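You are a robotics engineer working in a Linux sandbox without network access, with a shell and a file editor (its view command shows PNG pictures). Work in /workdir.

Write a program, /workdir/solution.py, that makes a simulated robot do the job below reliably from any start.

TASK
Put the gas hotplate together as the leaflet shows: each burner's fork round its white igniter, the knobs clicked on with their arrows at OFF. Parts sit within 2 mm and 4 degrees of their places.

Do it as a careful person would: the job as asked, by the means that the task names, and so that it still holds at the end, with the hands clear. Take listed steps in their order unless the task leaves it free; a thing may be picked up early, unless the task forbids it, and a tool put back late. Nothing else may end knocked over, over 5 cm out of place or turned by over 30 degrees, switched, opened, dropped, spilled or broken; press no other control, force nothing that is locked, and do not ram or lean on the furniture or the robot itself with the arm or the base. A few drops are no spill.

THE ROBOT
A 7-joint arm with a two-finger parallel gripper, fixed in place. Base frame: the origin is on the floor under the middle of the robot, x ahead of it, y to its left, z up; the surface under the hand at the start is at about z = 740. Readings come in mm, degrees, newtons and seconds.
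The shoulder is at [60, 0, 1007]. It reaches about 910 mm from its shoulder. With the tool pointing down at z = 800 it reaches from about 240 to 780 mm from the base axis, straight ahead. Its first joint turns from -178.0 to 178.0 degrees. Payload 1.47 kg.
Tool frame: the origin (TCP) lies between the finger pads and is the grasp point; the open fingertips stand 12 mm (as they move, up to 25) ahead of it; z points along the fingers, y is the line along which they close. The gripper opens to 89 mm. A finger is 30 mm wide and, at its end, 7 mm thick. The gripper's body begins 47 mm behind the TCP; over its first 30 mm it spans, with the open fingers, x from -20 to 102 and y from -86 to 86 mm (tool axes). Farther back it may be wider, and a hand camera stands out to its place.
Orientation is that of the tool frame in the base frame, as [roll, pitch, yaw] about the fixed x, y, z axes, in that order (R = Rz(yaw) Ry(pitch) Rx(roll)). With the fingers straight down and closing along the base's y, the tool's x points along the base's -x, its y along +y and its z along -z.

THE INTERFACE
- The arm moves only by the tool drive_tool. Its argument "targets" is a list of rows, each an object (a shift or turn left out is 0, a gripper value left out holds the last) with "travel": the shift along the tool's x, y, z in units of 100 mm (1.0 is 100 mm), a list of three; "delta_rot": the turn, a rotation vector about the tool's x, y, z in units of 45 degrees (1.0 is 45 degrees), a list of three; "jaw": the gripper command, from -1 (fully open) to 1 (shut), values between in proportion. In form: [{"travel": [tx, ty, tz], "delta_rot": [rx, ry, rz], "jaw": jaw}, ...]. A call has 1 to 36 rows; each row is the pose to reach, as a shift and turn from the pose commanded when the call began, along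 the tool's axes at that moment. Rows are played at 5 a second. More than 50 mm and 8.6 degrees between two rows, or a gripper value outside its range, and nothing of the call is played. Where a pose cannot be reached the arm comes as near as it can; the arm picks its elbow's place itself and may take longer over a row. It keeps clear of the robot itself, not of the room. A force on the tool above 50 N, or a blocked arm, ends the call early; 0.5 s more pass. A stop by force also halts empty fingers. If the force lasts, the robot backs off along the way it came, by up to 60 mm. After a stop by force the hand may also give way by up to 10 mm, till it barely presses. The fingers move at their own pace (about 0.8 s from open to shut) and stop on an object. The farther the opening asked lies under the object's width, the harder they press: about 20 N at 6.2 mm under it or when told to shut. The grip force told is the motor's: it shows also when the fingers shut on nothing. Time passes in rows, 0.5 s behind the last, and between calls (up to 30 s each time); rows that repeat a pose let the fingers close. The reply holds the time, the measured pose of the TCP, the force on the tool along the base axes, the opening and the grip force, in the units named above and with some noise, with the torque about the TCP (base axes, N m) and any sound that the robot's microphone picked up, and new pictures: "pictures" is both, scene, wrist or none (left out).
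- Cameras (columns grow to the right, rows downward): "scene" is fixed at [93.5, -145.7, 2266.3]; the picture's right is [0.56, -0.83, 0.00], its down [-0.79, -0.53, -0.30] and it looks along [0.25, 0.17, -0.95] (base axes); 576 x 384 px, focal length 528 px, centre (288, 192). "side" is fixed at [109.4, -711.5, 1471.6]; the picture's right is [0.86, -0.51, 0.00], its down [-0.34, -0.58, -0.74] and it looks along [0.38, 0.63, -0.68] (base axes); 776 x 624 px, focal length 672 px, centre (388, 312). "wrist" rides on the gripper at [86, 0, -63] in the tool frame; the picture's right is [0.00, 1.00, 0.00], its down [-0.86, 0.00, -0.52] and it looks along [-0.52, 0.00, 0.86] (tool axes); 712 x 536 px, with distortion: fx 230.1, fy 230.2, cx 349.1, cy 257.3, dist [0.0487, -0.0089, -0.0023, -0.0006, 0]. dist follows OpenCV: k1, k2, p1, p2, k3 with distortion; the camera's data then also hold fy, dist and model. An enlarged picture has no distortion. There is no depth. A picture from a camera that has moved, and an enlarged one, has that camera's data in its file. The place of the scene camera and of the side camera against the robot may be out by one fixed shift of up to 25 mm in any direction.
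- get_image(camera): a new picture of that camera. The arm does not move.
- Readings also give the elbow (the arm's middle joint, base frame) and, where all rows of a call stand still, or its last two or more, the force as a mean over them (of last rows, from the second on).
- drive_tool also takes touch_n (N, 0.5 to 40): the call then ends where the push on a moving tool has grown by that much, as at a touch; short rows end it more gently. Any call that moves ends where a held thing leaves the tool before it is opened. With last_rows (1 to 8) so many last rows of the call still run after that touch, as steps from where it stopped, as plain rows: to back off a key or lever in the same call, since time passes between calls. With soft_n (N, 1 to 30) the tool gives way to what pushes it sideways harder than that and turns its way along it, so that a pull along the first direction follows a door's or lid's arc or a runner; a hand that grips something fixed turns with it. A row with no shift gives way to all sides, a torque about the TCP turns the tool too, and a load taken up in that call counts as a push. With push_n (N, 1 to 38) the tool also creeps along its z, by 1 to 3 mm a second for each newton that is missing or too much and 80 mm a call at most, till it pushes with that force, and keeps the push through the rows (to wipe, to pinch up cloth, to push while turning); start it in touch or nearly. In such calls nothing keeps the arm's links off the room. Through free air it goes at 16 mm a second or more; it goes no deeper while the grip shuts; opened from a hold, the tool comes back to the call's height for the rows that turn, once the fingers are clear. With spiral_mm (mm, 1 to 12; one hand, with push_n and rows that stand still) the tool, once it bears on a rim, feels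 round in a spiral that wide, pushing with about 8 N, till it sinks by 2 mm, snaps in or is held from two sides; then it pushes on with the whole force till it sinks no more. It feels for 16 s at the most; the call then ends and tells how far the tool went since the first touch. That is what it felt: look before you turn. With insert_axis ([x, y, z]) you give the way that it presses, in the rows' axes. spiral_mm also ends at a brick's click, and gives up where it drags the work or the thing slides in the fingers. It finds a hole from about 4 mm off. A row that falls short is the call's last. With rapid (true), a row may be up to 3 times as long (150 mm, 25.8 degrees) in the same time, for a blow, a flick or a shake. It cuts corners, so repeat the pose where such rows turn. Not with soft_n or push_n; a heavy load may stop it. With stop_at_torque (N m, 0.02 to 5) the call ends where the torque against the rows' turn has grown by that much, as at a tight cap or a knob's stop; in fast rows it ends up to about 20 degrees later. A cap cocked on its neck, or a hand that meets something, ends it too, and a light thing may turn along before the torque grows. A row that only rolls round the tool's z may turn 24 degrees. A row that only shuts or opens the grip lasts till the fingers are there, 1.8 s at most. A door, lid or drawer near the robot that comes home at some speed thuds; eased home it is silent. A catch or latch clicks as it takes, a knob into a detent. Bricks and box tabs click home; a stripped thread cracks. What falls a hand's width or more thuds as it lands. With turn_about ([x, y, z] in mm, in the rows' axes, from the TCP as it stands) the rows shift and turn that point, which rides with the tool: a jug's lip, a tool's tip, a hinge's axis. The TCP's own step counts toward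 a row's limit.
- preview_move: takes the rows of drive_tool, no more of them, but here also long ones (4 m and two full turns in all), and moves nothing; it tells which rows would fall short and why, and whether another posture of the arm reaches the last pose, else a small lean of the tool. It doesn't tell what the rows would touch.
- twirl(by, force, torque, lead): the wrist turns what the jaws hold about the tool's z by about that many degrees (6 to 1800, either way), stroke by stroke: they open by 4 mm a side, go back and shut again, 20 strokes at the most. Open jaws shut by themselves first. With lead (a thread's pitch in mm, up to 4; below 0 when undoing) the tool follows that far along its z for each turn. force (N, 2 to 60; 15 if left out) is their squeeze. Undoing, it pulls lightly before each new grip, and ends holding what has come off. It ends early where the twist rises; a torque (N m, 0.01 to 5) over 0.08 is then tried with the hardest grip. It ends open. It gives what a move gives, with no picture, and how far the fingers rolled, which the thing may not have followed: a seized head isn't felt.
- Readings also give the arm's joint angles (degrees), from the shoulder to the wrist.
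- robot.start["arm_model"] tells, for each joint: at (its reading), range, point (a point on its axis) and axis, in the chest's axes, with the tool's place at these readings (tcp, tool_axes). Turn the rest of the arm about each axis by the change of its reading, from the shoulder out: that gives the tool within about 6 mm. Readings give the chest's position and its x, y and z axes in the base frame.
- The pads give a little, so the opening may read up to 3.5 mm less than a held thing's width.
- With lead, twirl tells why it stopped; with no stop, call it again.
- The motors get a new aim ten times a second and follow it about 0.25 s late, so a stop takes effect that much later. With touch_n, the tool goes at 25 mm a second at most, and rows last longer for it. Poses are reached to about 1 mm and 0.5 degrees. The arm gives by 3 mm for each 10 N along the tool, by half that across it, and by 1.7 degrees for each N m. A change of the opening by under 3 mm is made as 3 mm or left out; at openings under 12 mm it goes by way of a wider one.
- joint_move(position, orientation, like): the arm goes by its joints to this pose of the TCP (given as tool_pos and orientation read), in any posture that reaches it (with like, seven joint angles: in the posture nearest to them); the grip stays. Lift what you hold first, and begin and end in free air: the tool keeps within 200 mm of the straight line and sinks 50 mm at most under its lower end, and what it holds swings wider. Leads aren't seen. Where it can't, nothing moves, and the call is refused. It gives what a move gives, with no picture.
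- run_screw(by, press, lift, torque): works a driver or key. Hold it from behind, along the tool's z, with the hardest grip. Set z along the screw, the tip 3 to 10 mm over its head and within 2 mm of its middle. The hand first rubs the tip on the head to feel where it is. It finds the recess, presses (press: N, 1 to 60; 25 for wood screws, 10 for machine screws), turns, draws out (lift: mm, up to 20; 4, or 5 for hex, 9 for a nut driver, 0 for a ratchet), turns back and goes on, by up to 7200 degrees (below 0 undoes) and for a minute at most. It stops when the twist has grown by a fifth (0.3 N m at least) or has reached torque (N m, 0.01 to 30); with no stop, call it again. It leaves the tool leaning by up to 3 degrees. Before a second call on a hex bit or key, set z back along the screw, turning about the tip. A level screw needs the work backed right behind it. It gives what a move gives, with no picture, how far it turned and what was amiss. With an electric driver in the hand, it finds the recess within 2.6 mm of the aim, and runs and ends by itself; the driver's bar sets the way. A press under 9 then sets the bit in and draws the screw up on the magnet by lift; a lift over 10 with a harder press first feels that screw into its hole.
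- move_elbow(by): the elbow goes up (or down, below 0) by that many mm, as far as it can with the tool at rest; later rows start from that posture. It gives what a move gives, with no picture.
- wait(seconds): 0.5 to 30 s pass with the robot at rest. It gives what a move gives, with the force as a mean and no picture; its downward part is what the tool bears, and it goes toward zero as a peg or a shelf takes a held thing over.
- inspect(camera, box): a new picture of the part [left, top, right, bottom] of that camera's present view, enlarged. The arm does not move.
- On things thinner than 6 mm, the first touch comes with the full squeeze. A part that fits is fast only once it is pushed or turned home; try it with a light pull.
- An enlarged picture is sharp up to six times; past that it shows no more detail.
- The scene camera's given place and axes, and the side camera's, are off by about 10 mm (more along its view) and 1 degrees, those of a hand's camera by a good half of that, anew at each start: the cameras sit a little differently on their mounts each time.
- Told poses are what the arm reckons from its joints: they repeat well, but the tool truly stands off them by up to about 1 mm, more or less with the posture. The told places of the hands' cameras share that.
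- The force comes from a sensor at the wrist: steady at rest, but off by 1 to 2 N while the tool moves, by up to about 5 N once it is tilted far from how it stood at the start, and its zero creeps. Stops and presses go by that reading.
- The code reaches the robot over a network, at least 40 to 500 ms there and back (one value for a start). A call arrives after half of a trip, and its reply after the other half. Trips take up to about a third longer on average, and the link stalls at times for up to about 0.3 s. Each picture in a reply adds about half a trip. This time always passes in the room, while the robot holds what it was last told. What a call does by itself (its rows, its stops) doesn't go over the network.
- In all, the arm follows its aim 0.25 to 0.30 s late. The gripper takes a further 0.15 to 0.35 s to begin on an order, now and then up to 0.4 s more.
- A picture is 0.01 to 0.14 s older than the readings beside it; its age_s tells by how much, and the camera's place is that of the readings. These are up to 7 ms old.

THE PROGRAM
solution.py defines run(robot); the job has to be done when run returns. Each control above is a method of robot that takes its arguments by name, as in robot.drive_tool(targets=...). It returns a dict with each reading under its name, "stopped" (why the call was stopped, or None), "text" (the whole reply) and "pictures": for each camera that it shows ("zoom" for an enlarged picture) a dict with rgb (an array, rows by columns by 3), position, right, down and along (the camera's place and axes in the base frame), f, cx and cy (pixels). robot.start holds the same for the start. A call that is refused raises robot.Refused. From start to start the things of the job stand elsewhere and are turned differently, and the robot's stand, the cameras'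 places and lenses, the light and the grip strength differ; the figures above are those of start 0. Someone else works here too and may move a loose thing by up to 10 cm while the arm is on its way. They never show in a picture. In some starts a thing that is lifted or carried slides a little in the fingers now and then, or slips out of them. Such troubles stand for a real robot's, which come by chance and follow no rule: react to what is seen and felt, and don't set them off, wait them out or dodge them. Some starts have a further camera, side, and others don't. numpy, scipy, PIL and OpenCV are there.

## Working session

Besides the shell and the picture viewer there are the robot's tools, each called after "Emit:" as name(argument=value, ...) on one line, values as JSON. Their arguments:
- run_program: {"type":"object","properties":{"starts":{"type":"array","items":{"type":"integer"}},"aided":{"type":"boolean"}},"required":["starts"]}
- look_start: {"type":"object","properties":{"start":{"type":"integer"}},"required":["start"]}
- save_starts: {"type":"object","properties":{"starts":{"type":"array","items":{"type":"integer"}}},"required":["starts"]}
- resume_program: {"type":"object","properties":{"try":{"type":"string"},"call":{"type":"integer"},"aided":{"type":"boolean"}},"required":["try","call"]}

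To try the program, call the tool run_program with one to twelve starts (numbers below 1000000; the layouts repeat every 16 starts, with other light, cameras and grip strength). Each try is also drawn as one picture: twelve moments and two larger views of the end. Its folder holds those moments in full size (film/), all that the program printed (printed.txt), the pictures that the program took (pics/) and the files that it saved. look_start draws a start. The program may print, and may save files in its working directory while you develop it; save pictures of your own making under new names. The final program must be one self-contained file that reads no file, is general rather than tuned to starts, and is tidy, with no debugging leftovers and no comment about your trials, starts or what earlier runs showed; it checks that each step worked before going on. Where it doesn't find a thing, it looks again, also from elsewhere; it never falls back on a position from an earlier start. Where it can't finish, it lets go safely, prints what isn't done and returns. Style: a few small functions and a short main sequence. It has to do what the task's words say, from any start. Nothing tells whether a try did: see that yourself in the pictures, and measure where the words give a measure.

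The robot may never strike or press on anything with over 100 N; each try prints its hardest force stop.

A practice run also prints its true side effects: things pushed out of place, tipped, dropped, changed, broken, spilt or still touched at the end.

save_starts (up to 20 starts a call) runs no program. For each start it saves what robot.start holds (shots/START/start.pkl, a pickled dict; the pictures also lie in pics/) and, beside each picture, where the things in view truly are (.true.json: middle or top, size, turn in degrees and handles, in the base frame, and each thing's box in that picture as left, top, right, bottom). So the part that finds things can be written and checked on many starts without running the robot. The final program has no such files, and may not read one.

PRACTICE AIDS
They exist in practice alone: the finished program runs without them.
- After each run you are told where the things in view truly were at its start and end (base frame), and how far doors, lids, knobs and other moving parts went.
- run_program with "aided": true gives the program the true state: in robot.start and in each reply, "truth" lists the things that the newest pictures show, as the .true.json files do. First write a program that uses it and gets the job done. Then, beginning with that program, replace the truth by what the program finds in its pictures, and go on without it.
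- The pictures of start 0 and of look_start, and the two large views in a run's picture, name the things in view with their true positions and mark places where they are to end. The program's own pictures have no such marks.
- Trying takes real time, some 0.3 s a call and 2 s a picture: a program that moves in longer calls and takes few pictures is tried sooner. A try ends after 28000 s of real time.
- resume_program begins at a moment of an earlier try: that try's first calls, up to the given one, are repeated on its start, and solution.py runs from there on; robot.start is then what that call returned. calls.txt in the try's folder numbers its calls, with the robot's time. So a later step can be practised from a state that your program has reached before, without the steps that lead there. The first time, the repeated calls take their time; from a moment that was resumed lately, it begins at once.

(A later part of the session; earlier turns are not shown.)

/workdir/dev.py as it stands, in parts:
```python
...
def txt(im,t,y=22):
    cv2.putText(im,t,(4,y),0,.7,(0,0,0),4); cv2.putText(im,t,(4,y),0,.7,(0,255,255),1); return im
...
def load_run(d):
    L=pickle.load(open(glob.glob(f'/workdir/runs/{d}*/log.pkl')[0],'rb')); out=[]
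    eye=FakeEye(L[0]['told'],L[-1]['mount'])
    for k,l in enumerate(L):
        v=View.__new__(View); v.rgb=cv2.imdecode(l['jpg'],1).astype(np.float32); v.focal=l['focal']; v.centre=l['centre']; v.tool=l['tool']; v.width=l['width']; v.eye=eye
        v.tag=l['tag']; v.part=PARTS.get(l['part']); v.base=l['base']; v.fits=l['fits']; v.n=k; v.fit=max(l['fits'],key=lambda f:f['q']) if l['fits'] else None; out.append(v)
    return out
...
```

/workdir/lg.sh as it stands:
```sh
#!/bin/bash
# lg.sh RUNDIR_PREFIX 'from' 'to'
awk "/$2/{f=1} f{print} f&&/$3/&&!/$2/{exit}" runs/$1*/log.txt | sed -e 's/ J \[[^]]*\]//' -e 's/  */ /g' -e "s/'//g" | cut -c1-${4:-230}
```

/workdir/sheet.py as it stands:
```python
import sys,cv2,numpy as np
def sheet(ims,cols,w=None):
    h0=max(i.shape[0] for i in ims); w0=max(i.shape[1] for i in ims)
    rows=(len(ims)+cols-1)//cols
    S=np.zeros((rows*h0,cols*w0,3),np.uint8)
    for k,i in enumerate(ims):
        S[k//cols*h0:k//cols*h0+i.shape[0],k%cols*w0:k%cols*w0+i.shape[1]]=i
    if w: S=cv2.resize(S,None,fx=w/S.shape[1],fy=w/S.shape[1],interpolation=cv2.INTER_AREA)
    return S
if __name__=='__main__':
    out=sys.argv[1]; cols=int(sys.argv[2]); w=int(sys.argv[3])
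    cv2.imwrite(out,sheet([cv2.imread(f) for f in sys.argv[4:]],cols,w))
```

```bash
cd /workdir && sed -n 104,200p runs/015_start22/log.txt | sed -e 's/ J \[[^]]*\]//' -e 's/  */ /g' -e "s/'//g" | cut -c1-260; cat runs/015_start22/printed.txt | tail -40 | cut -c1-250
```

```text
 seated True [-0.2 0.7 -0. -0.1 -0.3 40. ]
== large flame ring
 plan tilt 0 roll -0 -> -3 cost 0
 plan tilt 0 roll -0 -> -3 cost 0
 . travel 14 26 ok [660.4, 110.3, 834.7] e [-0.4 -0.4 -0.8] F [-0.4, -0.1, -0.2] T [0.01, -0.06, 0.0] w 26.3 G 0.0 t 213.8
 measure #28 q0.48 d[ 1.1 1. 0.5 -0. 0. -0. ] ERR [0.1 0. 1.5] tilt 0 [669.1 71. 741. ]
 . pick_up 2 None ok [662.0, 110.8, 799.1] e [ 0. -0.9 -0.8] F [-0.4, 0.0, -0.2] T [0.01, -0.07, 0.0] w 26.3 G 0.1 t 215.1
 . pick_up 8 {touch_n: 5} None ok [661.6, 110.8, 775.7] e [-0.4 -0.9 -0.2] F [-0.3, -0.1, -0.2] T [0.02, -0.05, 0.0] w 26.3 G 0.1 t 217.3
 . pick_up 3 0 ok [661.6, 111.1, 775.9] e [-0.3 -0.4 0. ] F [0.0, 1.4, 0.0] T [-0.02, -0.02, 0.02] w 12.9 G 27.0 t 219.0
 . travel 16 None NO [603.1, 127.1, 866.3] e [169.3 -43.6 -36.6] F [0.0, 0.0, 0.4] T [0.01, -0.02, -0.01] w 0.0 G 20.0 @ 6: the held thing left the tool t 220.7
!! travel the arm did not get to its goal: stopped in row 6: the held thing left the tool; the commanded pose is now the measured one
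!! set_down the arm did not get to its goal: stopped in row 6: the held thing left the tool; the commanded pose is now the measured one
 RECOVER loaded True width 0.0 at [612.9 87.4 831.5]
 . let_go 3 20 ok [603.1, 127.5, 866.5] e [0. 0.4 0.2] F [-0.2, -0.1, -0.3] T [0.01, -0.04, 0.0] w 20.0 G 0.1 t 222.5
 . let_go 8 None ok [603.2, 127.0, 926.1] e [ 0.1 -0.2 -0.2] F [-0.5, 0.0, -0.2] T [0.0, -0.08, -0.01] w 20.0 G 0.1 t 224.8
 . travel 9 89 ok [521.6, 73.0, 938.0] e [-0.1 0. 0.1] F [0.6, 0.7, 0.9] T [-0.12, 0.11, -0.04] w 88.8 G 0.0 t 228.2
 . travel 15 89 ok [578.5, 61.8, 957.0] e [ 0.1 -0.7 0.1] F [0.0, 0.1, 0.1] T [-0.01, -0.01, -0.01] w 88.8 G 0.1 t 232.1
 . travel 20 89 ok [572.8, 100.7, 956.9] e [0.4 0.3 0. ] F [0.1, 0.0, 0.0] T [0.0, 0.01, 0.0] w 88.8 G 0.1 t 237.0
 LOST #31 {name: large flame ring, centre: [647.0, 98.0, 748.0], size: [96.0, 96.0, 17.0], yaw: -99.0, tilt: 0, foot_top_z: [740.0, 757.0]}
 plan tilt 0 roll -2 -> -3 cost 0
 plan tilt 0 roll -2 -> -3 cost 0
 . travel 13 26 ok [639.3, 138.7, 834.3] e [ 0.2 0.2 -0.7] F [-0.4, -0.1, -0.1] T [0.01, -0.06, 0.0] w 25.5 G 0.0 t 241.6
 measure #32 q0.51 d[ 0.8 0.2 0.6 -0. -0. 0. ] ERR [ 0. -0.8 1.1] tilt 0 [647. 97.2 740.6]
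 . pick_up 2 None ok [639.2, 138.4, 799.7] e [0. 0.6 0.2] F [-0.3, 0.1, 0.0] T [-0.01, -0.05, -0.01] w 25.5 G 0.1 t 242.9
 . pick_up 9 {touch_n: 5} None ok [638.8, 138.4, 775.4] e [-0.4 0.6 -0.1] F [-0.3, 0.2, -0.1] T [-0.03, -0.06, -0.01] w 25.5 G 0.1 t 245.4
 . pick_up 3 0 ok [638.9, 138.1, 775.5] e [-0.2 0.2 -0. ] F [-0.4, 0.6, -0.1] T [-0.02, -0.08, 0.04] w 12.9 G 27.3 t 247.2
 . travel 16 None NO [500.7, 160.7, 915.3] e [ 67. -11. 12.4] F [-0.4, 0.1, -0.1] T [-0.01, -0.06, -0.01] w 0.0 G 21.6 @ 11: the held thing left the tool t 249.9
!! travel the arm did not get to its goal: stopped in row 11: the held thing left the tool; the commanded pose is now the measured one
!! set_down the arm did not get to its goal: stopped in row 11: the held thing left the tool; the commanded pose is now the measured one
 RECOVER loaded True width 0.0 at [513.9 121.2 880.4]
 . let_go 3 20 ok [501.0, 160.6, 915.3] e [ 0.3 -0.1 0. ] F [-0.2, 0.0, 0.0] T [0.0, -0.04, -0.01] w 20.0 G 0.0 t 251.8
 . let_go 8 None ok [500.5, 160.4, 975.1] e [-0.3 -0.3 -0.2] F [-0.3, 0.0, -0.1] T [0.0, -0.04, 0.0] w 20.0 G 0.2 t 254.0
 . travel 8 89 ok [446.7, 102.9, 948.7] e [ 0.1 -0.3 0.2] F [0.4, 0.3, 0.7] T [-0.06, 0.08, -0.02] w 88.8 G 0.0 t 257.3
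 . travel 14 89 ok [494.1, 96.2, 959.1] e [0.1 0.2 0.2] F [-0.2, 0.1, -0.1] T [-0.01, -0.04, -0.01] w 88.8 G 0.1 t 260.9
 . travel 19 89 ok [484.7, 133.0, 959.4] e [ 0.6 -0. 0.5] F [-0.1, 0.0, 0.1] T [0.0, -0.02, 0.0] w 88.8 G 0.0 t 265.6
 LOST #35 {name: large flame ring, centre: [665.0, 157.0, 748.0], size: [96.0, 96.0, 17.0], yaw: -97.0, tilt: 180, foot_top_z: [740.0, 757.0]}
 . travel 21 89 ok [329.6, 321.8, 1061.1] e [-0.4 0.1 -0.9] F [1.7, 0.6, 2.0] T [-0.21, 0.33, 0.05] w 88.8 G 0.0 t 270.6
 . travel 12 89 ok [440.1, 177.3, 1061.6] e [-0.5 -0.2 -0.4] F [1.6, 1.1, 1.9] T [-0.22, 0.33, -0.04] w 88.8 G 0.1 t 273.9
 . travel 12 89 ok [479.6, -0.0, 1061.6] e [-0.4 -0. -0.4] F [0.8, 1.0, 1.7] T [-0.16, 0.2, -0.09] w 88.8 G 0.1 t 277.1
 . travel 12 89 ok [440.2, -177.5, 1061.5] e [-0.4 -0. -0.5] F [-0.1, 1.1, 0.9] T [-0.14, 0.01, -0.07] w 88.8 G 0.0 t 280.3
 . travel 12 89 ok [329.7, -321.2, 1061.7] e [-0.3 0.5 -0.3] F [-0.9, 1.1, 0.1] T [-0.19, -0.16, 0.02] w 88.8 G 0.1 t 283.6
found [[450, 133], [456, -103], [450, 133], [455, -102], [450, 133], [662, 156], [458, -306], [386, 570], [722, -76], [818, -328], [634, 406], [614, -468], [450, -436], [384, -522], [364, -456]]
 plan tilt 0 roll -1 -> -1 cost 0
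 plan tilt 0 roll -1 -> -1 cost 0
 . travel 27 26 ok [668.9, 115.5, 835.8] e [-0.3 0.2 0.3] F [-0.2, 0.1, -0.2] T [-0.02, -0.03, 0.0] w 25.9 G 0.0 t 295.3
 measure #41 q0.60 d[2.8 0.3 0.3 0. 0. 0. ] ERR [-0.2 -0.7 1.4] tilt 180 [664.8 156.3 740.9]
 . pick_up 2 None ok [672.3, 115.3, 800.5] e [ 0.3 -0.3 0.7] F [-0.1, 0.0, 0.1] T [0.0, -0.02, -0.01] w 25.9 G 0.1 t 296.6
 . pick_up 9 {touch_n: 5} None ok [671.9, 115.5, 775.2] e [-0.1 -0.1 -0.6] F [-0.2, 0.0, 0.0] T [0.0, -0.04, -0.01] w 25.9 G 0.1 t 299.1
 . pick_up 3 0 ok [671.9, 115.4, 776.1] e [-0.1 -0.2 0.4] F [0.0, -0.4, 0.1] T [-0.01, 0.03, 0.04] w 12.9 G 27.2 t 300.7
 . travel 15 None NO [606.8, 109.0, 866.3] e [149.3 16.7 -37. ] F [-0.1, 0.1, 0.3] T [0.0, -0.02, -0.01] w 0.0 G 21.9 @ 6: the held thing left the tool t 302.7
!! travel the arm did not get to its goal: stopped in row 6: the held thing left the tool; the commanded pose is now the measured one
!! set_down the arm did not get to its goal: stopped in row 6: the held thing left the tool; the commanded pose is now the measured one
 RECOVER loaded True width 0.0 at [599.4 149.9 831.1]
 . let_go 3 20 ok [606.6, 109.1, 865.8] e [-0.2 0.1 -0.5] F [-0.1, 0.1, -0.1] T [-0.02, -0.03, 0.0] w 20.0 G 0.1 t 304.6
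 . let_go 8 None ok [607.2, 109.1, 926.7] e [0.5 0.1 0.5] F [-0.2, 0.0, -0.1] T [0.0, -0.03, -0.01] w 20.0 G 0.0 t 306.8
 . travel 9 89 ok [510.7, 125.1, 937.6] e [ 0.3 -0. -0.3] F [0.9, 0.5, 1.2] T [-0.1, 0.16, -0.03] w 88.4 G 0.1 t 310.3
 . travel 15 89 ok [568.0, 121.4, 957.1] e [0.1 0.2 0.2] F [0.1, 0.1, 0.2] T [-0.03, 0.01, -0.01] w 88.4 G 0.0 t 314.1
 . travel 20 89 ok [558.0, 158.1, 957.4] e [ 0.4 -0. 0.5] F [0.1, 0.1, 0.2] T [-0.02, 0.01, -0.01] w 88.4 G 0.0 t 319.0
 LOST #44 {name: large flame ring, centre: [630.0, 134.0, 748.0], size: [96.0, 96.0, 17.0], yaw: -38.0, tilt: 180, foot_top_z: [740.0, 757.0]}
 . travel 21 89 ok [329.9, 321.3, 1062.0] e [-0.1 -0.4 0. ] F [1.6, 0.6, 1.8] T [-0.19, 0.3, 0.05] w 88.4 G 0.1 t 324.0
 . travel 12 89 ok [440.9, 177.3, 1061.7] e [ 0.3 -0.2 -0.3] F [1.5, 0.9, 1.9] T [-0.2, 0.32, -0.03] w 88.4 G 0.1 t 327.2
 . travel 12 89 ok [479.5, 0.4, 1062.0] e [-0.5 0.4 0. ] F [1.1, 1.1, 1.7] T [-0.17, 0.25, -0.1] w 88.4 G 0.0 t 330.5
 . travel 12 89 ok [440.7, -177.8, 1062.0] e [ 0.1 -0.3 0. ] F [0.1, 1.2, 0.8] T [-0.17, 0.02, -0.08] w 88.4 G 0.1 t 333.7
 . travel 12 89 ok [329.3, -321.8, 1061.9] e [-0.7 -0.1 -0.1] F [-0.7, 1.1, 0.1] T [-0.18, -0.13, 0.01] w 88.4 G 0.0 t 337.0
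found [[450, 133], [456, -103], [450, 133], [455, -102], [450, 133], [628, 134], [458, -306], [386, 570], [722, -76], [820, -326], [634, 406], [614, -468], [450, -436], [384, -522], [364, -456]]
 plan tilt 0 roll 1 -> -1 cost 0
 plan tilt 0 roll 1 -> -1 cost 0
 . travel 26 26 ok [635.7, 92.9, 835.1] e [ 0.5 -0.4 -0.4] F [-0.2, 0.1, 0.0] T [-0.02, -0.03, 0.0] w 26.3 G 0.2 t 348.5
 measure #50 q0.61 d[ 2.5 -0.6 0.3 0. 0. -0. ] ERR [ 0.5 -0.6 1.3] tilt 180 [630.5 133.4 740.8]
 . pick_up 2 None ok [637.8, 91.9, 799.8] e [ 0.1 -0.8 0.1] F [0.0, -0.1, 0.0] T [0.02, -0.01, 0.0] w 26.3 G 0.0 t 349.8
 . pick_up 9 {touch_n: 5} None ok [637.9, 92.9, 775.3] e [ 0.2 0.2 -0.4] F [-0.1, 0.1, 0.0] T [-0.02, -0.02, 0.0] w 26.3 G 0.1 t 352.2
 . pick_up 3 0 ok [637.8, 92.7, 775.4] e [ 0.1 -0.1 -0.2] F [-0.2, -0.9, -0.1] T [0.03, -0.02, 0.04] w 12.9 G 26.8 t 354.1
 . travel 16 None ok [457.2, 91.5, 902.2] e [-0.5 -1. -0.5] F [-0.2, -0.1, -4.0] T [-0.14, -0.07, 0.0] w 13.3 G 26.9 t 358.0
 load #51 q0.62 d[ 1.6 0.4 0.4 -3.3 0.8 0.1] ERR [ 1.8 -0.5 1.1] tilt 176
 . set_down 2 None ok [457.4, 90.8, 884.5] e [ 0.8 -0.6 -0.6] F [0.2, 0.0, -4.1] T [-0.16, 0.0, 0.0] w 13.3 G 26.3 t 359.3
 . set_down 14 {touch_n: 4} None NO [457.0, 91.2, 860.2] e [ 0.4 -0.2 3.1] F [0.9, -0.4, -3.6] T [-0.17, -0.03, -0.04] w 12.9 G 26.9 @ 14 TOUCH t 362.9
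 down [ 0.4 -0.2 -0.8 0.1 -0. -0. ]
 . let_go 3 20 ok [457.0, 91.2, 860.2] e [0. 0. 0.] F [0.0, 0.2, -0.1] T [-0.03, 0.0, -0.01] w 19.6 G 0.1 t 364.6
 . let_go 7 None ok [456.9, 91.5, 921.2] e [-0.1 0.3 1. ] F [0.0, -0.1, -0.3] T [0.02, 0.01, 0.0] w 19.6 G 0.1 t 366.6
 measure #52 q0.69 d[ 0.1 -0.1 1.6 0.2 1.1 0. ] ERR [ 1.9 -1.4 1.3] tilt 180 [449.8 132.7 826.8]
 seated True [ 0.3 0.5 0.8 -0.6 1.1 90. ]
== small flame ring
 plan tilt 0 roll -2 -> -4 cost 0
 plan tilt 0 roll -2 -> -4 cost 0
 . travel 20 65 ok [458.1, -306.2, 827.4] e [ 0.1 -0.2 0.3] F [-0.1, 0.2, -0.3] T [-0.02, -0.01, 0.01] w 64.4 G 0.0 t 372.6
 measure #53 q0.63 d[-0.1 -0.4 -0.3 -0. 0. -0. ] ERR [-0.1 -0.4 0.7] tilt 0 [ 457.9 -306.4 740.2]
 . pick_up 2 None ok [457.9, -306.1, 791.1] e [-0. 0.3 0.3] F [-0.1, -0.1, -0.1] T [0.0, -0.01, 0.0] w 64.4 G 0.1 t 373.9
 . pick_up 9 {touch_n: 5} None ok [458.3, -306.2, 767.7] e [0.4 0.2 0.9] F [-0.1, 0.1, 0.0] T [-0.02, -0.02, 0.01] w 64.4 G 0.0 t 376.3
 . pick_up 3 0 ok [458.3, -306.3, 767.8] e [0.3 0. 0.8] F [0.1, 0.0, 0.0] T [-0.04, -0.03, 0.02] w 53.6 G 26.9 t 378.2
 . travel 15 None ok [456.4, -102.0, 885.6] e [ 0.2 -0.3 -0.2] F [0.0, 0.1, -2.0] T [-0.01, 0.0, 0.0] w 53.6 G 26.1 t 381.9
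 load #54 q0.65 d[ 0.2 -0.3 -0.3 -0.3 0.5 0. ] ERR [-0.6 -0.1 0.8] tilt 0
 . set_down 2 None ok [456.0, -101.9, 867.0] e [-0.1 0.2 -0.5] F [0.0, 0.0, -1.8] T [0.01, 0.01, 0.0] w 53.6 G 26.6 t 383.2
 . set_down 9 {touch_n: 4} None NO [456.4, -101.7, 852.9] e [0.3 0.4 3.4] F [0.1, 0.0, -2.0] T [0.0, 0.01, 0.0] w 53.6 G 26.8 @ 9 TOUCH t 385.8
 down [ 0.5 0.1 -0.6 -0.2 -0.1 0.1]
 . let_go 3 59 ok [456.4, -101.5, 852.8] e [ 0. 0.2 -0.1] F [-0.1, 0.0, -0.1] T [0.01, -0.02, 0.0] w 59.2 G 0.1 t 387.4
 . let_go 8 None ok [456.6, -102.1, 912.8] e [ 0.2 -0.4 -0.1] F [0.1, -0.1, -0.2] T [0.01, 0.02, 0.0] w 59.2 G 0.1 t 389.7
 measure #55 q0.66 d[ 0.2 0. -0.2 -0.6 -0.5 0. ] ERR [-0.6 -0.4 -0.1] tilt 0 [ 456.5 -101.5 825.4]
the arm did not get to its goal: stopped in row 6: the held thing left the tool; the commanded pose is now the measured one
the arm did not get to its goal: stopped in row 11: the held thing left the tool; the commanded pose is now the measured one
the arm did not get to its goal: stopped in row 6: the held thing left the tool; the commanded pose is now the measured one
```

```bash
cd /workdir && for s in 18 21 22 25 29 43; do echo $s $(grep -o ' G [0-9.]*' runs/015_start$s/log.txt | sort -k2 -n | tail -1); done; grep -n "load #" runs/015_start*/log.txt | sed -e 's/  */ /g' -e 's/runs.015_start//' -e 's/.log.txt//' | cut -c1-130
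```

```text
18 G 29.0
21 G 28.4
22 G 27.5
25 G 28.4
29 G 28.4
43 G 28.6
18:23: load #12 q0.73 d[ 0.5 0.6 -0.5 3.7 0.1 -0. ] ERR [-0.2 1.1 1.2] tilt 3
18:40: load #15 q0.77 d[ 0. -0.2 -0.6 -0.7 0. 0. ] ERR [ 0.7 -1.1 0.3] tilt 1
18:59: load #19 q0.84 d[ 0.1 -0.2 0.2 0.1 -0.4 0.3] ERR [-0.5 -0.2 0.1] tilt 0 yaw -0.2
18:78: load #23 q0.90 d[-0.4 0.1 -0. 0.1 0.1 -0.1] ERR [-0.6 -0.6 0.4] tilt 0 yaw -0.6
18:95: load #26 q0.71 d[-0. 1.3 -0.3 0.1 1.6 -0.1] ERR [ 0.1 -0.1 -0.1] tilt 0
18:112: load #29 q0.63 d[ 0.3 0.7 0.2 2.7 -1.4 -0. ] ERR [0.5 0.4 0.2] tilt 3
18:129: load #32 q0.70 d[ 0.3 1.7 -0.1 -0.5 0.1 -0.1] ERR [ 0. 0.2 -0.1] tilt 0
18:146: load #35 q0.88 d[ 0.1 -0.7 0.1 0.1 -0.1 0. ] ERR [-0.2 -0.4 -0.4] tilt 0
18:163: load #38 q0.91 d[ 0.7 -0.5 0.3 0.1 -0.2 -0. ] ERR [ 0.4 -0.3 0.5] tilt 0
18:180: load #41 q0.82 d[-0.3 -0.6 -0.4 0.1 -0. 0. ] ERR [-0.2 -1. -0.1] tilt 0
18:208: load #46 q0.83 d[ 0.1 -0.1 0.5 0.2 -0.9 -0.1] ERR [-0.3 -0.9 0.4] tilt 1 yaw -0.6
18:225: load #49 q0.84 d[-0. 0.3 0. 0.1 0.1 0. ] ERR [-0.4 0.2 0.1] tilt 0 yaw 0.3
18:244: load #53 q0.94 d[ 0.1 0.3 -0.5 0.2 0.3 -0.1] ERR [ 0.2 -0.1 1.1] tilt 0 yaw -0.7
18:264: load #57 q0.94 d[-0.2 0.4 -0.7 0.4 0.2 0.2] ERR [-0.2 -0.1 0.5] tilt 0 yaw -0.1
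18:295: load #63 q0.95 d[-0.1 0.8 -0.1 -0.1 0.1 0.3] ERR [-0.1 -0.5 0.9] tilt 1 yaw -0.2
21:23: load #12 q0.73 d[-0.2 0.4 0.4 3.5 0.1 0. ] ERR [0. 0.2 0.8] tilt 4
21:40: load #15 q0.76 d[ 0.9 -0.2 -0.3 -1. -0.1 0.1] ERR [-0.1 -1. 0.9] tilt 1
21:59: load #19 q0.90 d[ 0.2 -0.1 -0.1 -0. -0.1 -0.1] ERR [ 0.3 -0.8 0.4] tilt 0 yaw 0.1
21:78: load #23 q0.97 d[ 0.3 -0.1 0. -0. -0. -0.3] ERR [ 0.3 -0.3 0.6] tilt 0 yaw 0.6
21:95: load #26 q0.63 d[-0.4 -0.1 -0.2 0.2 1.2 0. ] ERR [ 0. -0.1 0. ] tilt 0
21:112: load #29 q0.65 d[0. 0.2 0.1 1.6 0.3 0. ] ERR [0.7 0.4 0.5] tilt 2
21:129: load #32 q0.68 d[ 0.6 -0. -0.1 -1. 0.3 -0. ] ERR [-0.6 -0.3 0.2] tilt 0
21:146: load #35 q0.86 d[-0.6 0.2 -0.1 -0.1 0.4 -0. ] ERR [-0.3 -0.6 0.2] tilt 0
21:163: load #38 q0.89 d[ 0.3 0. 0.3 0.1 -0.1 0. ] ERR [ 0. -0.3 0.7] tilt 0
21:180: load #41 q0.85 d[ 0. 1.3 -0.1 -0. 0.1 0. ] ERR [-1. -0.3 0.7] tilt 0
21:197: load #44 q0.48 d[ -2.3 -0.3 2.1 1.2 -15.4 0.5] ERR [-0.7 0.4 -3.4] tilt 16 yaw -0.5
22:24: load #12 q0.78 d[-0.7 -0.1 0.8 3. 0. 0.1] ERR [-0.2 0.1 0.3] tilt 3
22:41: load #15 q0.79 d[ 0.6 0.2 -0.4 -1. -0.1 0. ] ERR [ 0.3 -0.3 0.8] tilt 1
22:60: load #19 q0.89 d[-0.1 -0. -0.2 -0. -0.1 -0.1] ERR [-0.2 -0.2 1.1] tilt 0 yaw -0.4
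22:79: load #23 q0.89 d[-0.3 -0.1 -0.3 0.2 -0.2 -0.4] ERR [-1.4 0.3 0.4] tilt 0 yaw -0.1
22:97: load #26 q0.69 d[ 0.1 0.3 -0.1 -0.4 1.7 -0. ] ERR [-0.1 -0.4 0.1] tilt 0
22:177: load #51 q0.62 d[ 1.6 0.4 0.4 -3.3 0.8 0.1] ERR [ 1.8 -0.5 1.1] tilt 176
22:194: load #54 q0.65 d[ 0.2 -0.3 -0.3 -0.3 0.5 0. ] ERR [-0.6 -0.1 0.8] tilt 0
22:211: load #57 q0.92 d[-0.3 0.1 -0. 0.1 0.3 -0. ] ERR [ 0. -0.8 0.7] tilt 0
22:228: load #60 q0.93 d[-0.8 0.6 -0. -0. -0. -0. ] ERR [-0.1 -0.4 0.4] tilt 0
22:245: load #63 q0.78 d[-0.3 0.2 0.2 0. -0.3 -0. ] ERR [-0.4 0.2 0.2] tilt 0
22:262: load #66 q0.31 d[ -3.4 0.6 0.7 -0.7 -11.3 -0.4] ERR [ 1.8 -0.8 -0.4] tilt 16 yaw -0.1
22:267: load #67 q0.43 d[ -3.3 -0.3 -0.5 -0.5 -12.7 -0.1] ERR [-0.8 -0.6 -3.3] tilt 14 yaw 0.0
22:284: load #70 q0.79 d[-0.1 -0.3 0.4 -0.1 -0.2 0.1] ERR [-0.2 -0.5 0.6] tilt 1 yaw -0.3
22:303: load #74 q0.90 d[ 0. -0.2 -0.1 0. 0.5 -0.1] ERR [-0.2 -0.2 1.2] tilt 0 yaw 0.5
22:323: load #78 q0.91 d[-0.1 0.2 0.1 0.1 0.6 0.1] ERR [-0.3 -0.2 1.3] tilt 0 yaw -0.3
22:343: load #82 q0.93 d[ 0.1 -0.5 0. 0.1 0.5 -0.2] ERR [-0.1 0.1 1.3] tilt 0 yaw -0.3
25:23: load #12 q0.78 d[ 0.4 -0.1 0.7 3.2 0. -0. ] ERR [0. 0.8 0.3] tilt 3
25:40: load #15 q0.78 d[-1.1 0.4 -0.8 -1. 0.1 -0.1] ERR [ 0.3 -0.5 0.3] tilt 1
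25:59: load #19 q0.91 d[-0.1 -0.4 0.1 -0.2 -0.1 0.2] ERR [-0.4 0.1 0.4] tilt 0 yaw 2.0
25:78: load #23 q0.97 d[-0.3 1.3 0.1 -0.3 -0.2 0.6] ERR [-0.2 -0.2 0.2] tilt 0 yaw 0.3
25:95: load #26 q0.71 d[-0.1 -1.4 0.2 0.7 0.2 0.1] ERR [ 0.5 -0.3 -0.2] tilt 0
25:112: load #29 q0.65 d[ 0.6 -0.9 0.5 -2.6 0.9 0. ] ERR [-0.4 -0.4 0.4] tilt 3
25:129: load #32 q0.65 d[ 0.1 0.4 -0.1 0.4 2.2 0. ] ERR [-0.6 -0.6 0. ] tilt 0
29:23: load #12 q0.72 d[ 0.3 -0. 0.3 3.9 -0.3 -0. ] ERR [0.8 0.8 1.8] tilt 4
29:40: load #15 q0.75 d[ 1.2 0.4 -0.8 -1.2 0.4 0.1] ERR [ 0.4 -1. 1.4] tilt 1
29:78: load #24 q0.86 d[ 0.2 0.2 6. -0.3 0.6 4.1] ERR [-0.3 0.3 1.7] tilt 0 yaw -4.7
29:126: load #43 q0.81 d[ 0.3 0.4 0. -0.2 -0.2 -0.2] ERR [0.6 0.8 1.4] tilt 0 yaw 0.5
29:144: load #46 q0.77 d[ 0.1 -0. 0.3 -0.2 1.1 -0. ] ERR [ 0.4 -0.4 1.1] tilt 0
29:161: load #49 q0.67 d[ 0.3 -0.1 -0.1 0.3 0.9 -0. ] ERR [ 0.3 -0.8 0.7] tilt 1
29:178: load #52 q0.65 d[ 0. -0.4 0.4 -2.3 -0.2 0. ] ERR [ 1.1 -0.3 1.6] tilt 2
29:195: load #55 q0.66 d[-0.3 -0.2 -0.1 1. 1.6 0. ] ERR [ 0.2 -0.9 1.2] tilt 0
29:212: load #58 q0.83 d[ 0.1 -1.1 -0.1 0.5 0.3 0. ] ERR [-0. 0.2 0. ] tilt 0
29:229: load #61 q0.91 d[ 0.2 -0.3 -0.2 0. 0.2 0. ] ERR [0.4 0.2 1.2] tilt 0
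29:246: load #64 q0.76 d[ 0.3 0.3 0.2 -0.1 0.2 -0. ] ERR [0.3 0.3 0.1] tilt 0
29:274: load #69 q0.77 d[-0. 0.1 0.4 -0.1 0.8 -0.1] ERR [0.5 0.4 0.6] tilt 0 yaw 0.3
29:291: load #72 q0.81 d[ 0.3 -0.3 -0. -0. 0.2 -0. ] ERR [0.7 0.3 0.8] tilt 0 yaw -0.1
29:329: load #81 q0.94 d[ 0.4 -0.1 -0.7 -0.1 1.1 -0.3] ERR [ 0.5 -0.4 1.2] tilt 0 yaw 0.3
29:349: load #85 q0.92 d[-0.1 0.2 -0.2 0.1 0.3 0.2] ERR [ 0.6 -0. 1.6] tilt 0 yaw 0.0
29:369: load #89 q0.95 d[ 0.6 -0.4 1.2 0.2 -1. -0.3] ERR [ 1.6 -0.8 3.7] tilt 0 yaw 0.1
43:23: load #12 q0.75 d[ 0.1 0.1 -0.1 -3. 0.9 0. ] ERR [0.8 0.6 0.4] tilt 3
43:54: load #19 q0.79 d[-0.4 -0.4 -0.4 -1.3 0.2 -0. ] ERR [0.8 0.4 0.4] tilt 1
43:73: load #23 q0.78 d[-0.1 -0.4 -0.4 -0. -0.1 0.5] ERR [-0.4 0.3 -0.2] tilt 0 yaw -0.6
43:92: load #27 q0.77 d[-0.7 -0.8 -0.1 0.3 -0.1 -0.4] ERR [-0.2 0.4 0.4] tilt 0 yaw 0.3
43:109: load #30 q0.76 d[-0.2 -0.3 -0.1 -0.4 0.6 -0. ] ERR [-0.5 1. -0.4] tilt 0
43:126: load #33 q0.65 d[ 0.1 -0.4 0.3 -1. -0.2 0. ] ERR [ 0.2 0.6 -0.5] tilt 1
43:143: load #36 q0.69 d[ 0.3 0.4 -1. -0.6 2.5 -0. ] ERR [ 0.3 0.1 -1.1] tilt 0
43:159: load #39 q0.67 d[ 0.3 -0.5 -1.9 -0.3 -1.3 -0. ] ERR [-0.8 0.5 -1.4] tilt 1
43:176: load #42 q0.95 d[-0.2 0.5 0.4 0.2 0.9 -0. ] ERR [-0.6 0.4 -0.6] tilt 1
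43:193: load #45 q0.91 d[-0.5 0.9 0.4 0.1 0.1 0. ] ERR [ 0.3 -0.1 -1.3] tilt 0
43:210: load #48 q0.77 d[-0.3 0.9 -0.1 -0.1 0. -0.1] ERR [-0.1 1.2 -0.4] tilt 0
43:227: load #51 q0.82 d[-0.2 0.3 0.1 0. -0.7 0. ] ERR [-0.5 0.9 -0.2] tilt 1 yaw -0.2
43:244: load #54 q0.79 d[-0.1 -0.6 0. 0.1 0.2 -0.1] ERR [ 0.7 1. -0.3] tilt 0 yaw 0.2
43:263: load #58 q0.92 d[ 0.2 0. -0.6 0.2 0.8 0. ] ERR [ 0.1 0. -0.5] tilt 0 yaw -0.4
43:284: load #62 q0.92 d[-0.1 0. -0.1 0.1 0.1 -0.1] ERR [ 0.2 -0. 0.5] tilt 0 yaw 0.0
43:316: load #68 q0.91 d[-0. 0.2 0.2 -0.1 0.2 -0. ] ERR [0.5 0.1 1.3] tilt 0 yaw -0.4
```

```bash
cd /workdir && sed -n 68,135p runs/015_start29/log.txt | sed -e 's/ J \[[^]]*\]//' -e 's/  */ /g' -e "s/'//g" | grep -v "travel .* 89 ok" | cut -c1-220; echo; sed -n 31,39p runs/015_start43/log.txt | sed -e 's/ J \[[^]]*\]//' -e 's/  */ /g' -e "s/'//g" | cut -c1-200; echo; grep -A1 "== large grate" runs/015_start*/log.txt | grep plan; ./lg.sh 015_start22 '== large grate' '== small grate'
```

```text
 measure #22 q0.97 d[ 0.3 0.5 1.3 0. 0. -23.2] ERR [0.4 0.3 0.9] tilt 0 yaw 0.8 [669.6 173.7 741.3]
 plan tilt 0 roll 21 -> -28 cost 1
 plan tilt 0 roll 21 -> -28 cost 1
 . travel 11 30 ok [669.2, 173.1, 846.4] e [-0.4 -0.6 0.1] F [-0.3, -0.1, 0.4] T [0.01, -0.05, 0.0] w 29.7 G 0.0 t 156.0
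 measure #23 q0.91 d[ 0.3 -0.4 0.8 -0. 0. -0.1] ERR [ 0.4 -0.2 1.7] tilt 0 yaw 0.7 [669.5 173.2 742.1]
 . pick_up 2 None ok [669.2, 173.2, 811.4] e [-0.3 0. 0.3] F [-0.1, -0.2, 0.7] T [0.03, -0.02, 0.0] w 29.7 G 0.0 t 157.3
 . pick_up 9 {touch_n: 5} None ok [669.9, 173.4, 786.9] e [ 0.4 0.2 -0.2] F [-0.3, -0.2, 0.3] T [0.02, -0.04, 0.0] w 29.7 G 0.0 t 159.8
 . pick_up 3 0 ok [669.9, 173.6, 786.9] e [ 0.3 0.4 -0.1] F [-0.3, 0.0, 0.4] T [0.01, -0.03, 0.0] w 17.5 G 27.8 t 161.6
 . travel 17 None ok [501.4, 146.2, 890.9] e [ 0.3 -0. 0.5] F [-0.2, -0.1, -1.0] T [0.02, -0.04, -0.01] w 17.5 G 28.1 t 165.7
 load #24 q0.86 d[ 0.2 0.2 6. -0.3 0.6 4.1] ERR [-0.3 0.3 1.7] tilt 0 yaw -4.7
 . set_down 2 None ok [501.4, 147.1, 878.6] e [0.2 0.8 0.2] F [-0.4, 0.1, -0.8] T [0.0, -0.09, -0.01] w 17.5 G 27.4 t 167.1
 . set_down 13 {touch_n: 4} None NO [501.7, 146.7, 870.5] e [ 0.5 0.4 17.1] F [0.5, -0.2, 0.5] T [0.01, -0.07, -0.01] w 17.5 G 27.9 @ 6 TOUCH t 168.9
 . set_down 2 {push_n: 6, spiral_mm: 3, insert_axis: [0.008726535498373936, -0.0034905185019137005, 0.9999558309539396]} None NO [506.8, 146.2, 861.2] e [ 5.1 -0.5 -9.3] F [0.5, -0.2, 0.6] T [0.03, -0.05, 0.0] w 17.5 G 2
 down [0.1 6. 3.8 0.5 0. 0.6]
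 . let_go 3 24 ok [506.8, 146.2, 861.3] e [0. 0. 0.1] F [-0.2, -0.2, 0.4] T [0.03, -0.03, -0.01] w 24.1 G 0.0 t 178.8
 . let_go 8 None ok [506.5, 146.1, 921.3] e [-0.3 -0.1 0.1] F [-0.3, -0.2, 0.3] T [0.02, -0.04, 0.0] w 24.1 G 0.0 t 181.1
 measure #25 q0.48 d[-0.3 -2.9 -3.6 -0.9 0.4 -0.2] ERR [ 0.8 0.2 -3.6] tilt 13 yaw -4.6 [503.7 146.3 806.8]
 seated False [-0.1 3.1 0.2 -0.5 0.4 0.4]
 measure #26 q0.36 d[-0.7 -1. 0.1 0. -0. -1.6] ERR [-0.3 1.1 -3.4] tilt 13 yaw -6.2 [502.6 147. 806.9]
 plan tilt 0 roll 0 -> 2 cost 0
 plan tilt 0 roll 0 -> 2 cost 0
 . travel 7 30 ok [503.6, 146.7, 911.7] e [ 0.6 -0.1 -0.2] F [-0.3, -0.1, 0.3] T [0.0, -0.05, -0.01] w 29.7 G 0.0 t 190.9
 measure #27 q0.42 d[ 0.3 0.9 -0.5 0. 0. -0.2] ERR [ 0.6 0.8 -3.9] tilt 13 yaw -6.4 [503.5 146.8 806.4]
 . pick_up 2 None ok [503.6, 146.8, 875.2] e [-0.3 0.3 -0.2] F [-0.3, -0.2, 0.4] T [0.03, -0.05, 0.0] w 29.7 G 0.1 t 192.3
 . pick_up 8 {touch_n: 5} None NO [504.4, 147.2, 857.4] e [0.5 0.7 6. ] F [-0.4, -0.1, 1.1] T [0.02, -0.05, -0.01] w 29.7 G 0.4 @ 8 TOUCH t 194.7
!! pick_up the fingers met something on their way to the large burner body
 RECOVER loaded False width 29.7 at [503.5 146.8 806.4]
 . let_go 3 29.7 ok [504.3, 147.1, 857.5] e [-0.1 -0.1 0.1] F [-0.4, -0.1, 0.6] T [0.01, -0.06, 0.0] w 29.7 G 0.0 t 195.9
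 . let_go 7 None ok [503.8, 146.1, 917.7] e [-0.6 -1.1 0.3] F [-0.3, 0.0, 0.3] T [0.0, -0.03, -0.01] w 29.7 G 0.2 t 197.9
 LOST #30 {name: large burner body, centre: [497.0, 147.0, 826.0], size: [100.0, 112.0, 32.0], yaw: -82.0, tilt: 14, foot_top_z: [796.0, 857.0]}
found [[501, 146], [501, -89], None, [742, -176], [314, 328], [736, 66], [766, -264], [482, 538], [780, -60], [800, -402], [704, 504], [596, -370], [430, -562], [416, -476], [306, -516]]
found [[501, 146], [501, -89], None, [742, -176], [314, 328], [736, 66], [766, -264], [482, 538], [780, -60], [800, -400], [704, 504], [596, -370], [430, -562], [416, -478], [306, -516]]
== small burner body
 measure #41 q0.96 d[ -0.4 -0.3 0.3 -0. 0. -12.4] ERR [ 0.3 -0. 0.9] tilt 0 yaw 0.6 [ 742.3 -176.4 741.4]
 plan tilt 12 roll 48 -> -129 cost 17
 plan tilt 12 roll 48 -> -129 cost 17
 . travel 14 45 ok [742.7, -175.9, 849.9] e [0. 0.2 1.5] F [-0.5, 0.1, 0.1] T [-0.03, -0.06, -0.01] w 44.4 G 0.1 t 266.9
 measure #42 q0.92 d[-0.8 0.3 0.3 0. 0. -0. ] ERR [-0.1 -0.8 1.2] tilt 0 yaw 0.6 [ 741.9 -177.1 741.7]
 . pick_up 2 None ok [743.0, -177.0, 814.0] e [ 0.7 -0.2 1.3] F [-0.4, 0.0, 0.6] T [-0.02, -0.05, -0.01] w 44.4 G 0.0 t 268.2
 . pick_up 9 {touch_n: 5} None ok [743.2, -176.7, 788.9] e [0.9 0.1 0.2] F [-0.6, 0.1, 0.2] T [-0.04, -0.08, -0.01] w 44.4 G 0.0 t 270.7
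 . pick_up 3 0 ok [743.3, -176.4, 789.2] e [0.8 0.4 0.5] F [-0.6, 0.3, 0.3] T [-0.04, -0.1, -0.02] w 32.9 G 27.5 t 272.3
 . travel 29 None ok [498.8, -90.2, 893.4] e [-0.5 -0.6 0.1] F [-0.2, 0.1, -0.3] T [-0.01, -0.02, 0.0] w 32.9 G 27.5 t 278.8
 load #43 q0.81 d[ 0.3 0.4 0. -0.2 -0.2 -0.2] ERR [0.6 0.8 1.4] tilt 0 yaw 0.5
 . set_down 2 None ok [499.8, -91.0, 875.0] e [-0. -1.4 -0.2] F [-0.2, 0.0, -0.3] T [0.01, -0.04, 0.0] w 32.9 G 27.7 t 280.1
 . set_down 13 {touch_n: 4} None NO [499.8, -89.5, 863.6] e [-0. 0.1 13.4] F [0.0, 0.7, -0.3] T [0.03, -0.04, 0.0] w 32.9 G 28.0 @ 9 TOUCH t 282.5
 . set_down 2 {push_n: 6, spiral_mm: 3, insert_axis: [-0.21473532716706314, -0.0017046138315631593, 0.9766707907775984]} None NO [500.1, -88.1, 854.8] e [ 0.3 1.4 -8.8] F [-0.4, 0.3, 0.5] T [0.0, -0.07, 0.01] w 32.9 G 27
 down [-1.1 -0. 0.6 -0.3 -0.5 -0.4]
 . let_go 3 39 ok [500.1, -88.0, 854.8] e [0. 0.1 0. ] F [-0.3, 0.2, 0.4] T [-0.02, -0.05, 0.01] w 38.5 G 0.0 t 290.0
 . let_go 7 None ok [500.2, -88.2, 914.8] e [ 0.1 -0.1 0. ] F [-0.4, 0.1, 0.3] T [-0.01, -0.05, 0.0] w 38.5 G 0.0 t 292.0
 measure #44 q0.93 d[-0.1 -0.4 0.1 0.3 0.7 0.1] ERR [0.2 0.4 0.9] tilt 0 yaw 0.7 [500.2 -87.6 807.4]
 seated True [-1.2 -0.4 0.7 -0.1 0.2 -0.3]
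== inner flame crown

== small drip ring
 plan tilt 0 roll -0 -> -1 cost 0
 plan tilt 0 roll -0 -> -1 cost 0
 . travel 21 15.5 ok [301.7, -410.6, 828.2] e [ 0.3 0.1 -0.6] F [0.1, -0.4, 0.1] T [0.04, 0.01, 0.0] w 14.0 G 0.1 t 91.3
 measure #14 q0.61 d[-0. -0. -0. -0. 0. -0.] ERR [ 1. -0. -0.3] tilt 0 [ 358. -378. 739.7]
 . pick_up 2 None ok [301.7, -410.8, 792.7] e [ 0.4 -0.1 -0. ] F [-0.1, -0.3, 0.0] T [0.05, 0.01, -0.01] w 14.0 G 0.2 t 92.8
 . pick_up 8 {touch_n: 5} None NO [302.1, -410.5, 778.8] e [ 0.8 0.2 10.1] F [-0.1, -0.3, 0.3] T [0.06, -0.02, -0.02] w 14.0 G 0.0 @ 7 TOUCH t 94.9
!! pick_up the fingers met something on their way to the small drip ring
 RECOVER loaded False width 14.0 at [ 358. -378. 739.7]

runs/015_start18/log.txt-  plan tilt 32 roll 23 -> -32 cost 226
runs/015_start21/log.txt-  plan tilt 12 roll -13 -> -30 cost 34
runs/015_start22/log.txt-  plan tilt 0 roll -33 -> -19 cost 4
runs/015_start29/log.txt-  plan tilt 26 roll -23 -> 77 cost 145
runs/015_start43/log.txt-  plan tilt 0 roll -33 -> -12 cost 1
== large grate
 plan tilt 0 roll -33 -> -19 cost 4
 plan tilt 0 roll -33 -> -19 cost 4
 . travel 24 19 ok [592.2, 403.4, 875.5] e [ 0.1 0.3 -0.8] F [0.3, -0.1, -0.2] T [0.01, 0.05, 0.0] w 18.9 G 0.0 t 470.2
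 measure #65 q0.82 d[-0.4 -0.4 0.2 -0. -0. 1.2] ERR [-0.4 -0.4 0.5] tilt 0 yaw 0.2 [633.6 405.6 740.7]
 . pick_up 2 None ok [591.3, 401.8, 839.7] e [-0.5 -0. -0.8] F [0.5, -0.1, 0.0] T [0.0, 0.07, 0.0] w 18.9 G 0.0 t 471.6
 . pick_up 8 {touch_n: 5} None ok [591.8, 401.8, 816.0] e [ 0. -0. -0.5] F [0.4, -0.1, -0.2] T [0.01, 0.05, 0.0] w 18.9 G 0.1 t 473.8
 . pick_up 3 0 ok [591.8, 401.7, 816.0] e [ 0. -0.1 -0.4] F [0.3, -0.3, -0.2] T [0.0, 0.07, -0.04] w 6.7 G 26.8 t 475.6
 . travel 21 None ok [407.3, 131.1, 910.8] e [ 0. -0.6 -1. ] F [0.2, 0.1, -6.5] T [-0.02, 0.22, -0.01] w 6.7 G 27.0 t 481.3
 load #66 q0.31 d[ -3.4 0.6 0.7 -0.7 -11.3 -0.4] ERR [ 1.8 -0.8 -0.4] tilt 16 yaw -0.1
 . set_down 2 None ok [403.3, 131.6, 896.3] e [-3.1 -0.4 1.6] F [-7.8, -0.4, -0.1] T [-0.18, 0.39, -0.07] w 6.7 G 27.0 t 482.6
 . set_down 12 {touch_n: 4} None NO [403.4, 132.0, 896.5] e [-3. -0. 23.8] F [-4.8, -0.4, -2.6] T [-0.19, 0.36, -0.06] w 6.7 G 26.8 @ 2 TOUCH t 483.7
 . set_down 2 {push_n: 6, spiral_mm: 3, insert_axis: [-0.19594614424251766, 0.010268785005526129, 0.9805608908226966]} None NO [391.2, 131.3, 875.6] e [-12.2 -0.7 -20.9] F [0.9, 0.4, -4.9] T [-0.17, 0.32, -0.05] w 6.7 G 26.8 @ 2: 
 . travel 12 None ok [406.3, 132.5, 912.2] e [-0.1 0.5 -0.5] F [0.6, 0.1, -6.1] T [-0.04, 0.3, -0.01] w 6.7 G 26.9 t 493.1
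 load #67 q0.43 d[ -3.3 -0.3 -0.5 -0.5 -12.7 -0.1] ERR [-0.8 -0.6 -3.3] tilt 14 yaw 0.0
 . set_down 2 None ok [405.5, 131.9, 893.8] e [ 0.4 0.4 -0.4] F [1.4, 0.4, -5.4] T [-0.08, 0.47, 0.0] w 6.7 G 27.0 t 494.4
 . set_down 11 {touch_n: 4} None NO [405.5, 131.4, 878.9] e [ 0.4 -0.1 6.7] F [4.6, -0.6, -3.4] T [-0.17, 0.16, 0.01] w 6.7 G 26.8 @ 10 TOUCH t 497.1
 down [ 1. -0.3 3.1 -0.2 -0.5 0.2]
 . let_go 3 14 ok [405.7, 131.3, 879.2] e [ 0.2 -0.1 0.3] F [1.4, 0.4, 1.5] T [-0.08, 0.19, -0.02] w 13.3 G 0.2 t 499.6
 . let_go 7 None ok [404.9, 132.1, 939.6] e [-0.7 0.7 0.6] F [1.1, 0.4, 0.8] T [-0.08, 0.18, -0.03] w 13.7 G 0.0 t 501.6
 measure #68 q0.79 d[-1.4 0.4 -2.9 0.2 0.4 -0.1] ERR [-0.2 0. 0.5] tilt 0 yaw -0.3 [448.9 133. 800.7]
 seated True [-0.1 -0.4 0.1 0.1 -0. 90. ]
== small grate
```

```bash
cd /workdir && python - <<'E'
from dev import *
A=load_run('015_start18'); B=load_run('015_start22')
V=[A[18],A[20],A[28],A[29],A[30],B[50],B[51],B[52],B[35]]
ims=[txt(np.ascontiguousarray((255*(v.rgb[...,::-1]/255)**.8).astype(np.uint8)),'%d %s'%(v.n,v.tag)) for v in V]
cv2.imwrite('v/a.png',sheet(ims,3,2000))
E
```

```text
(no output)
```

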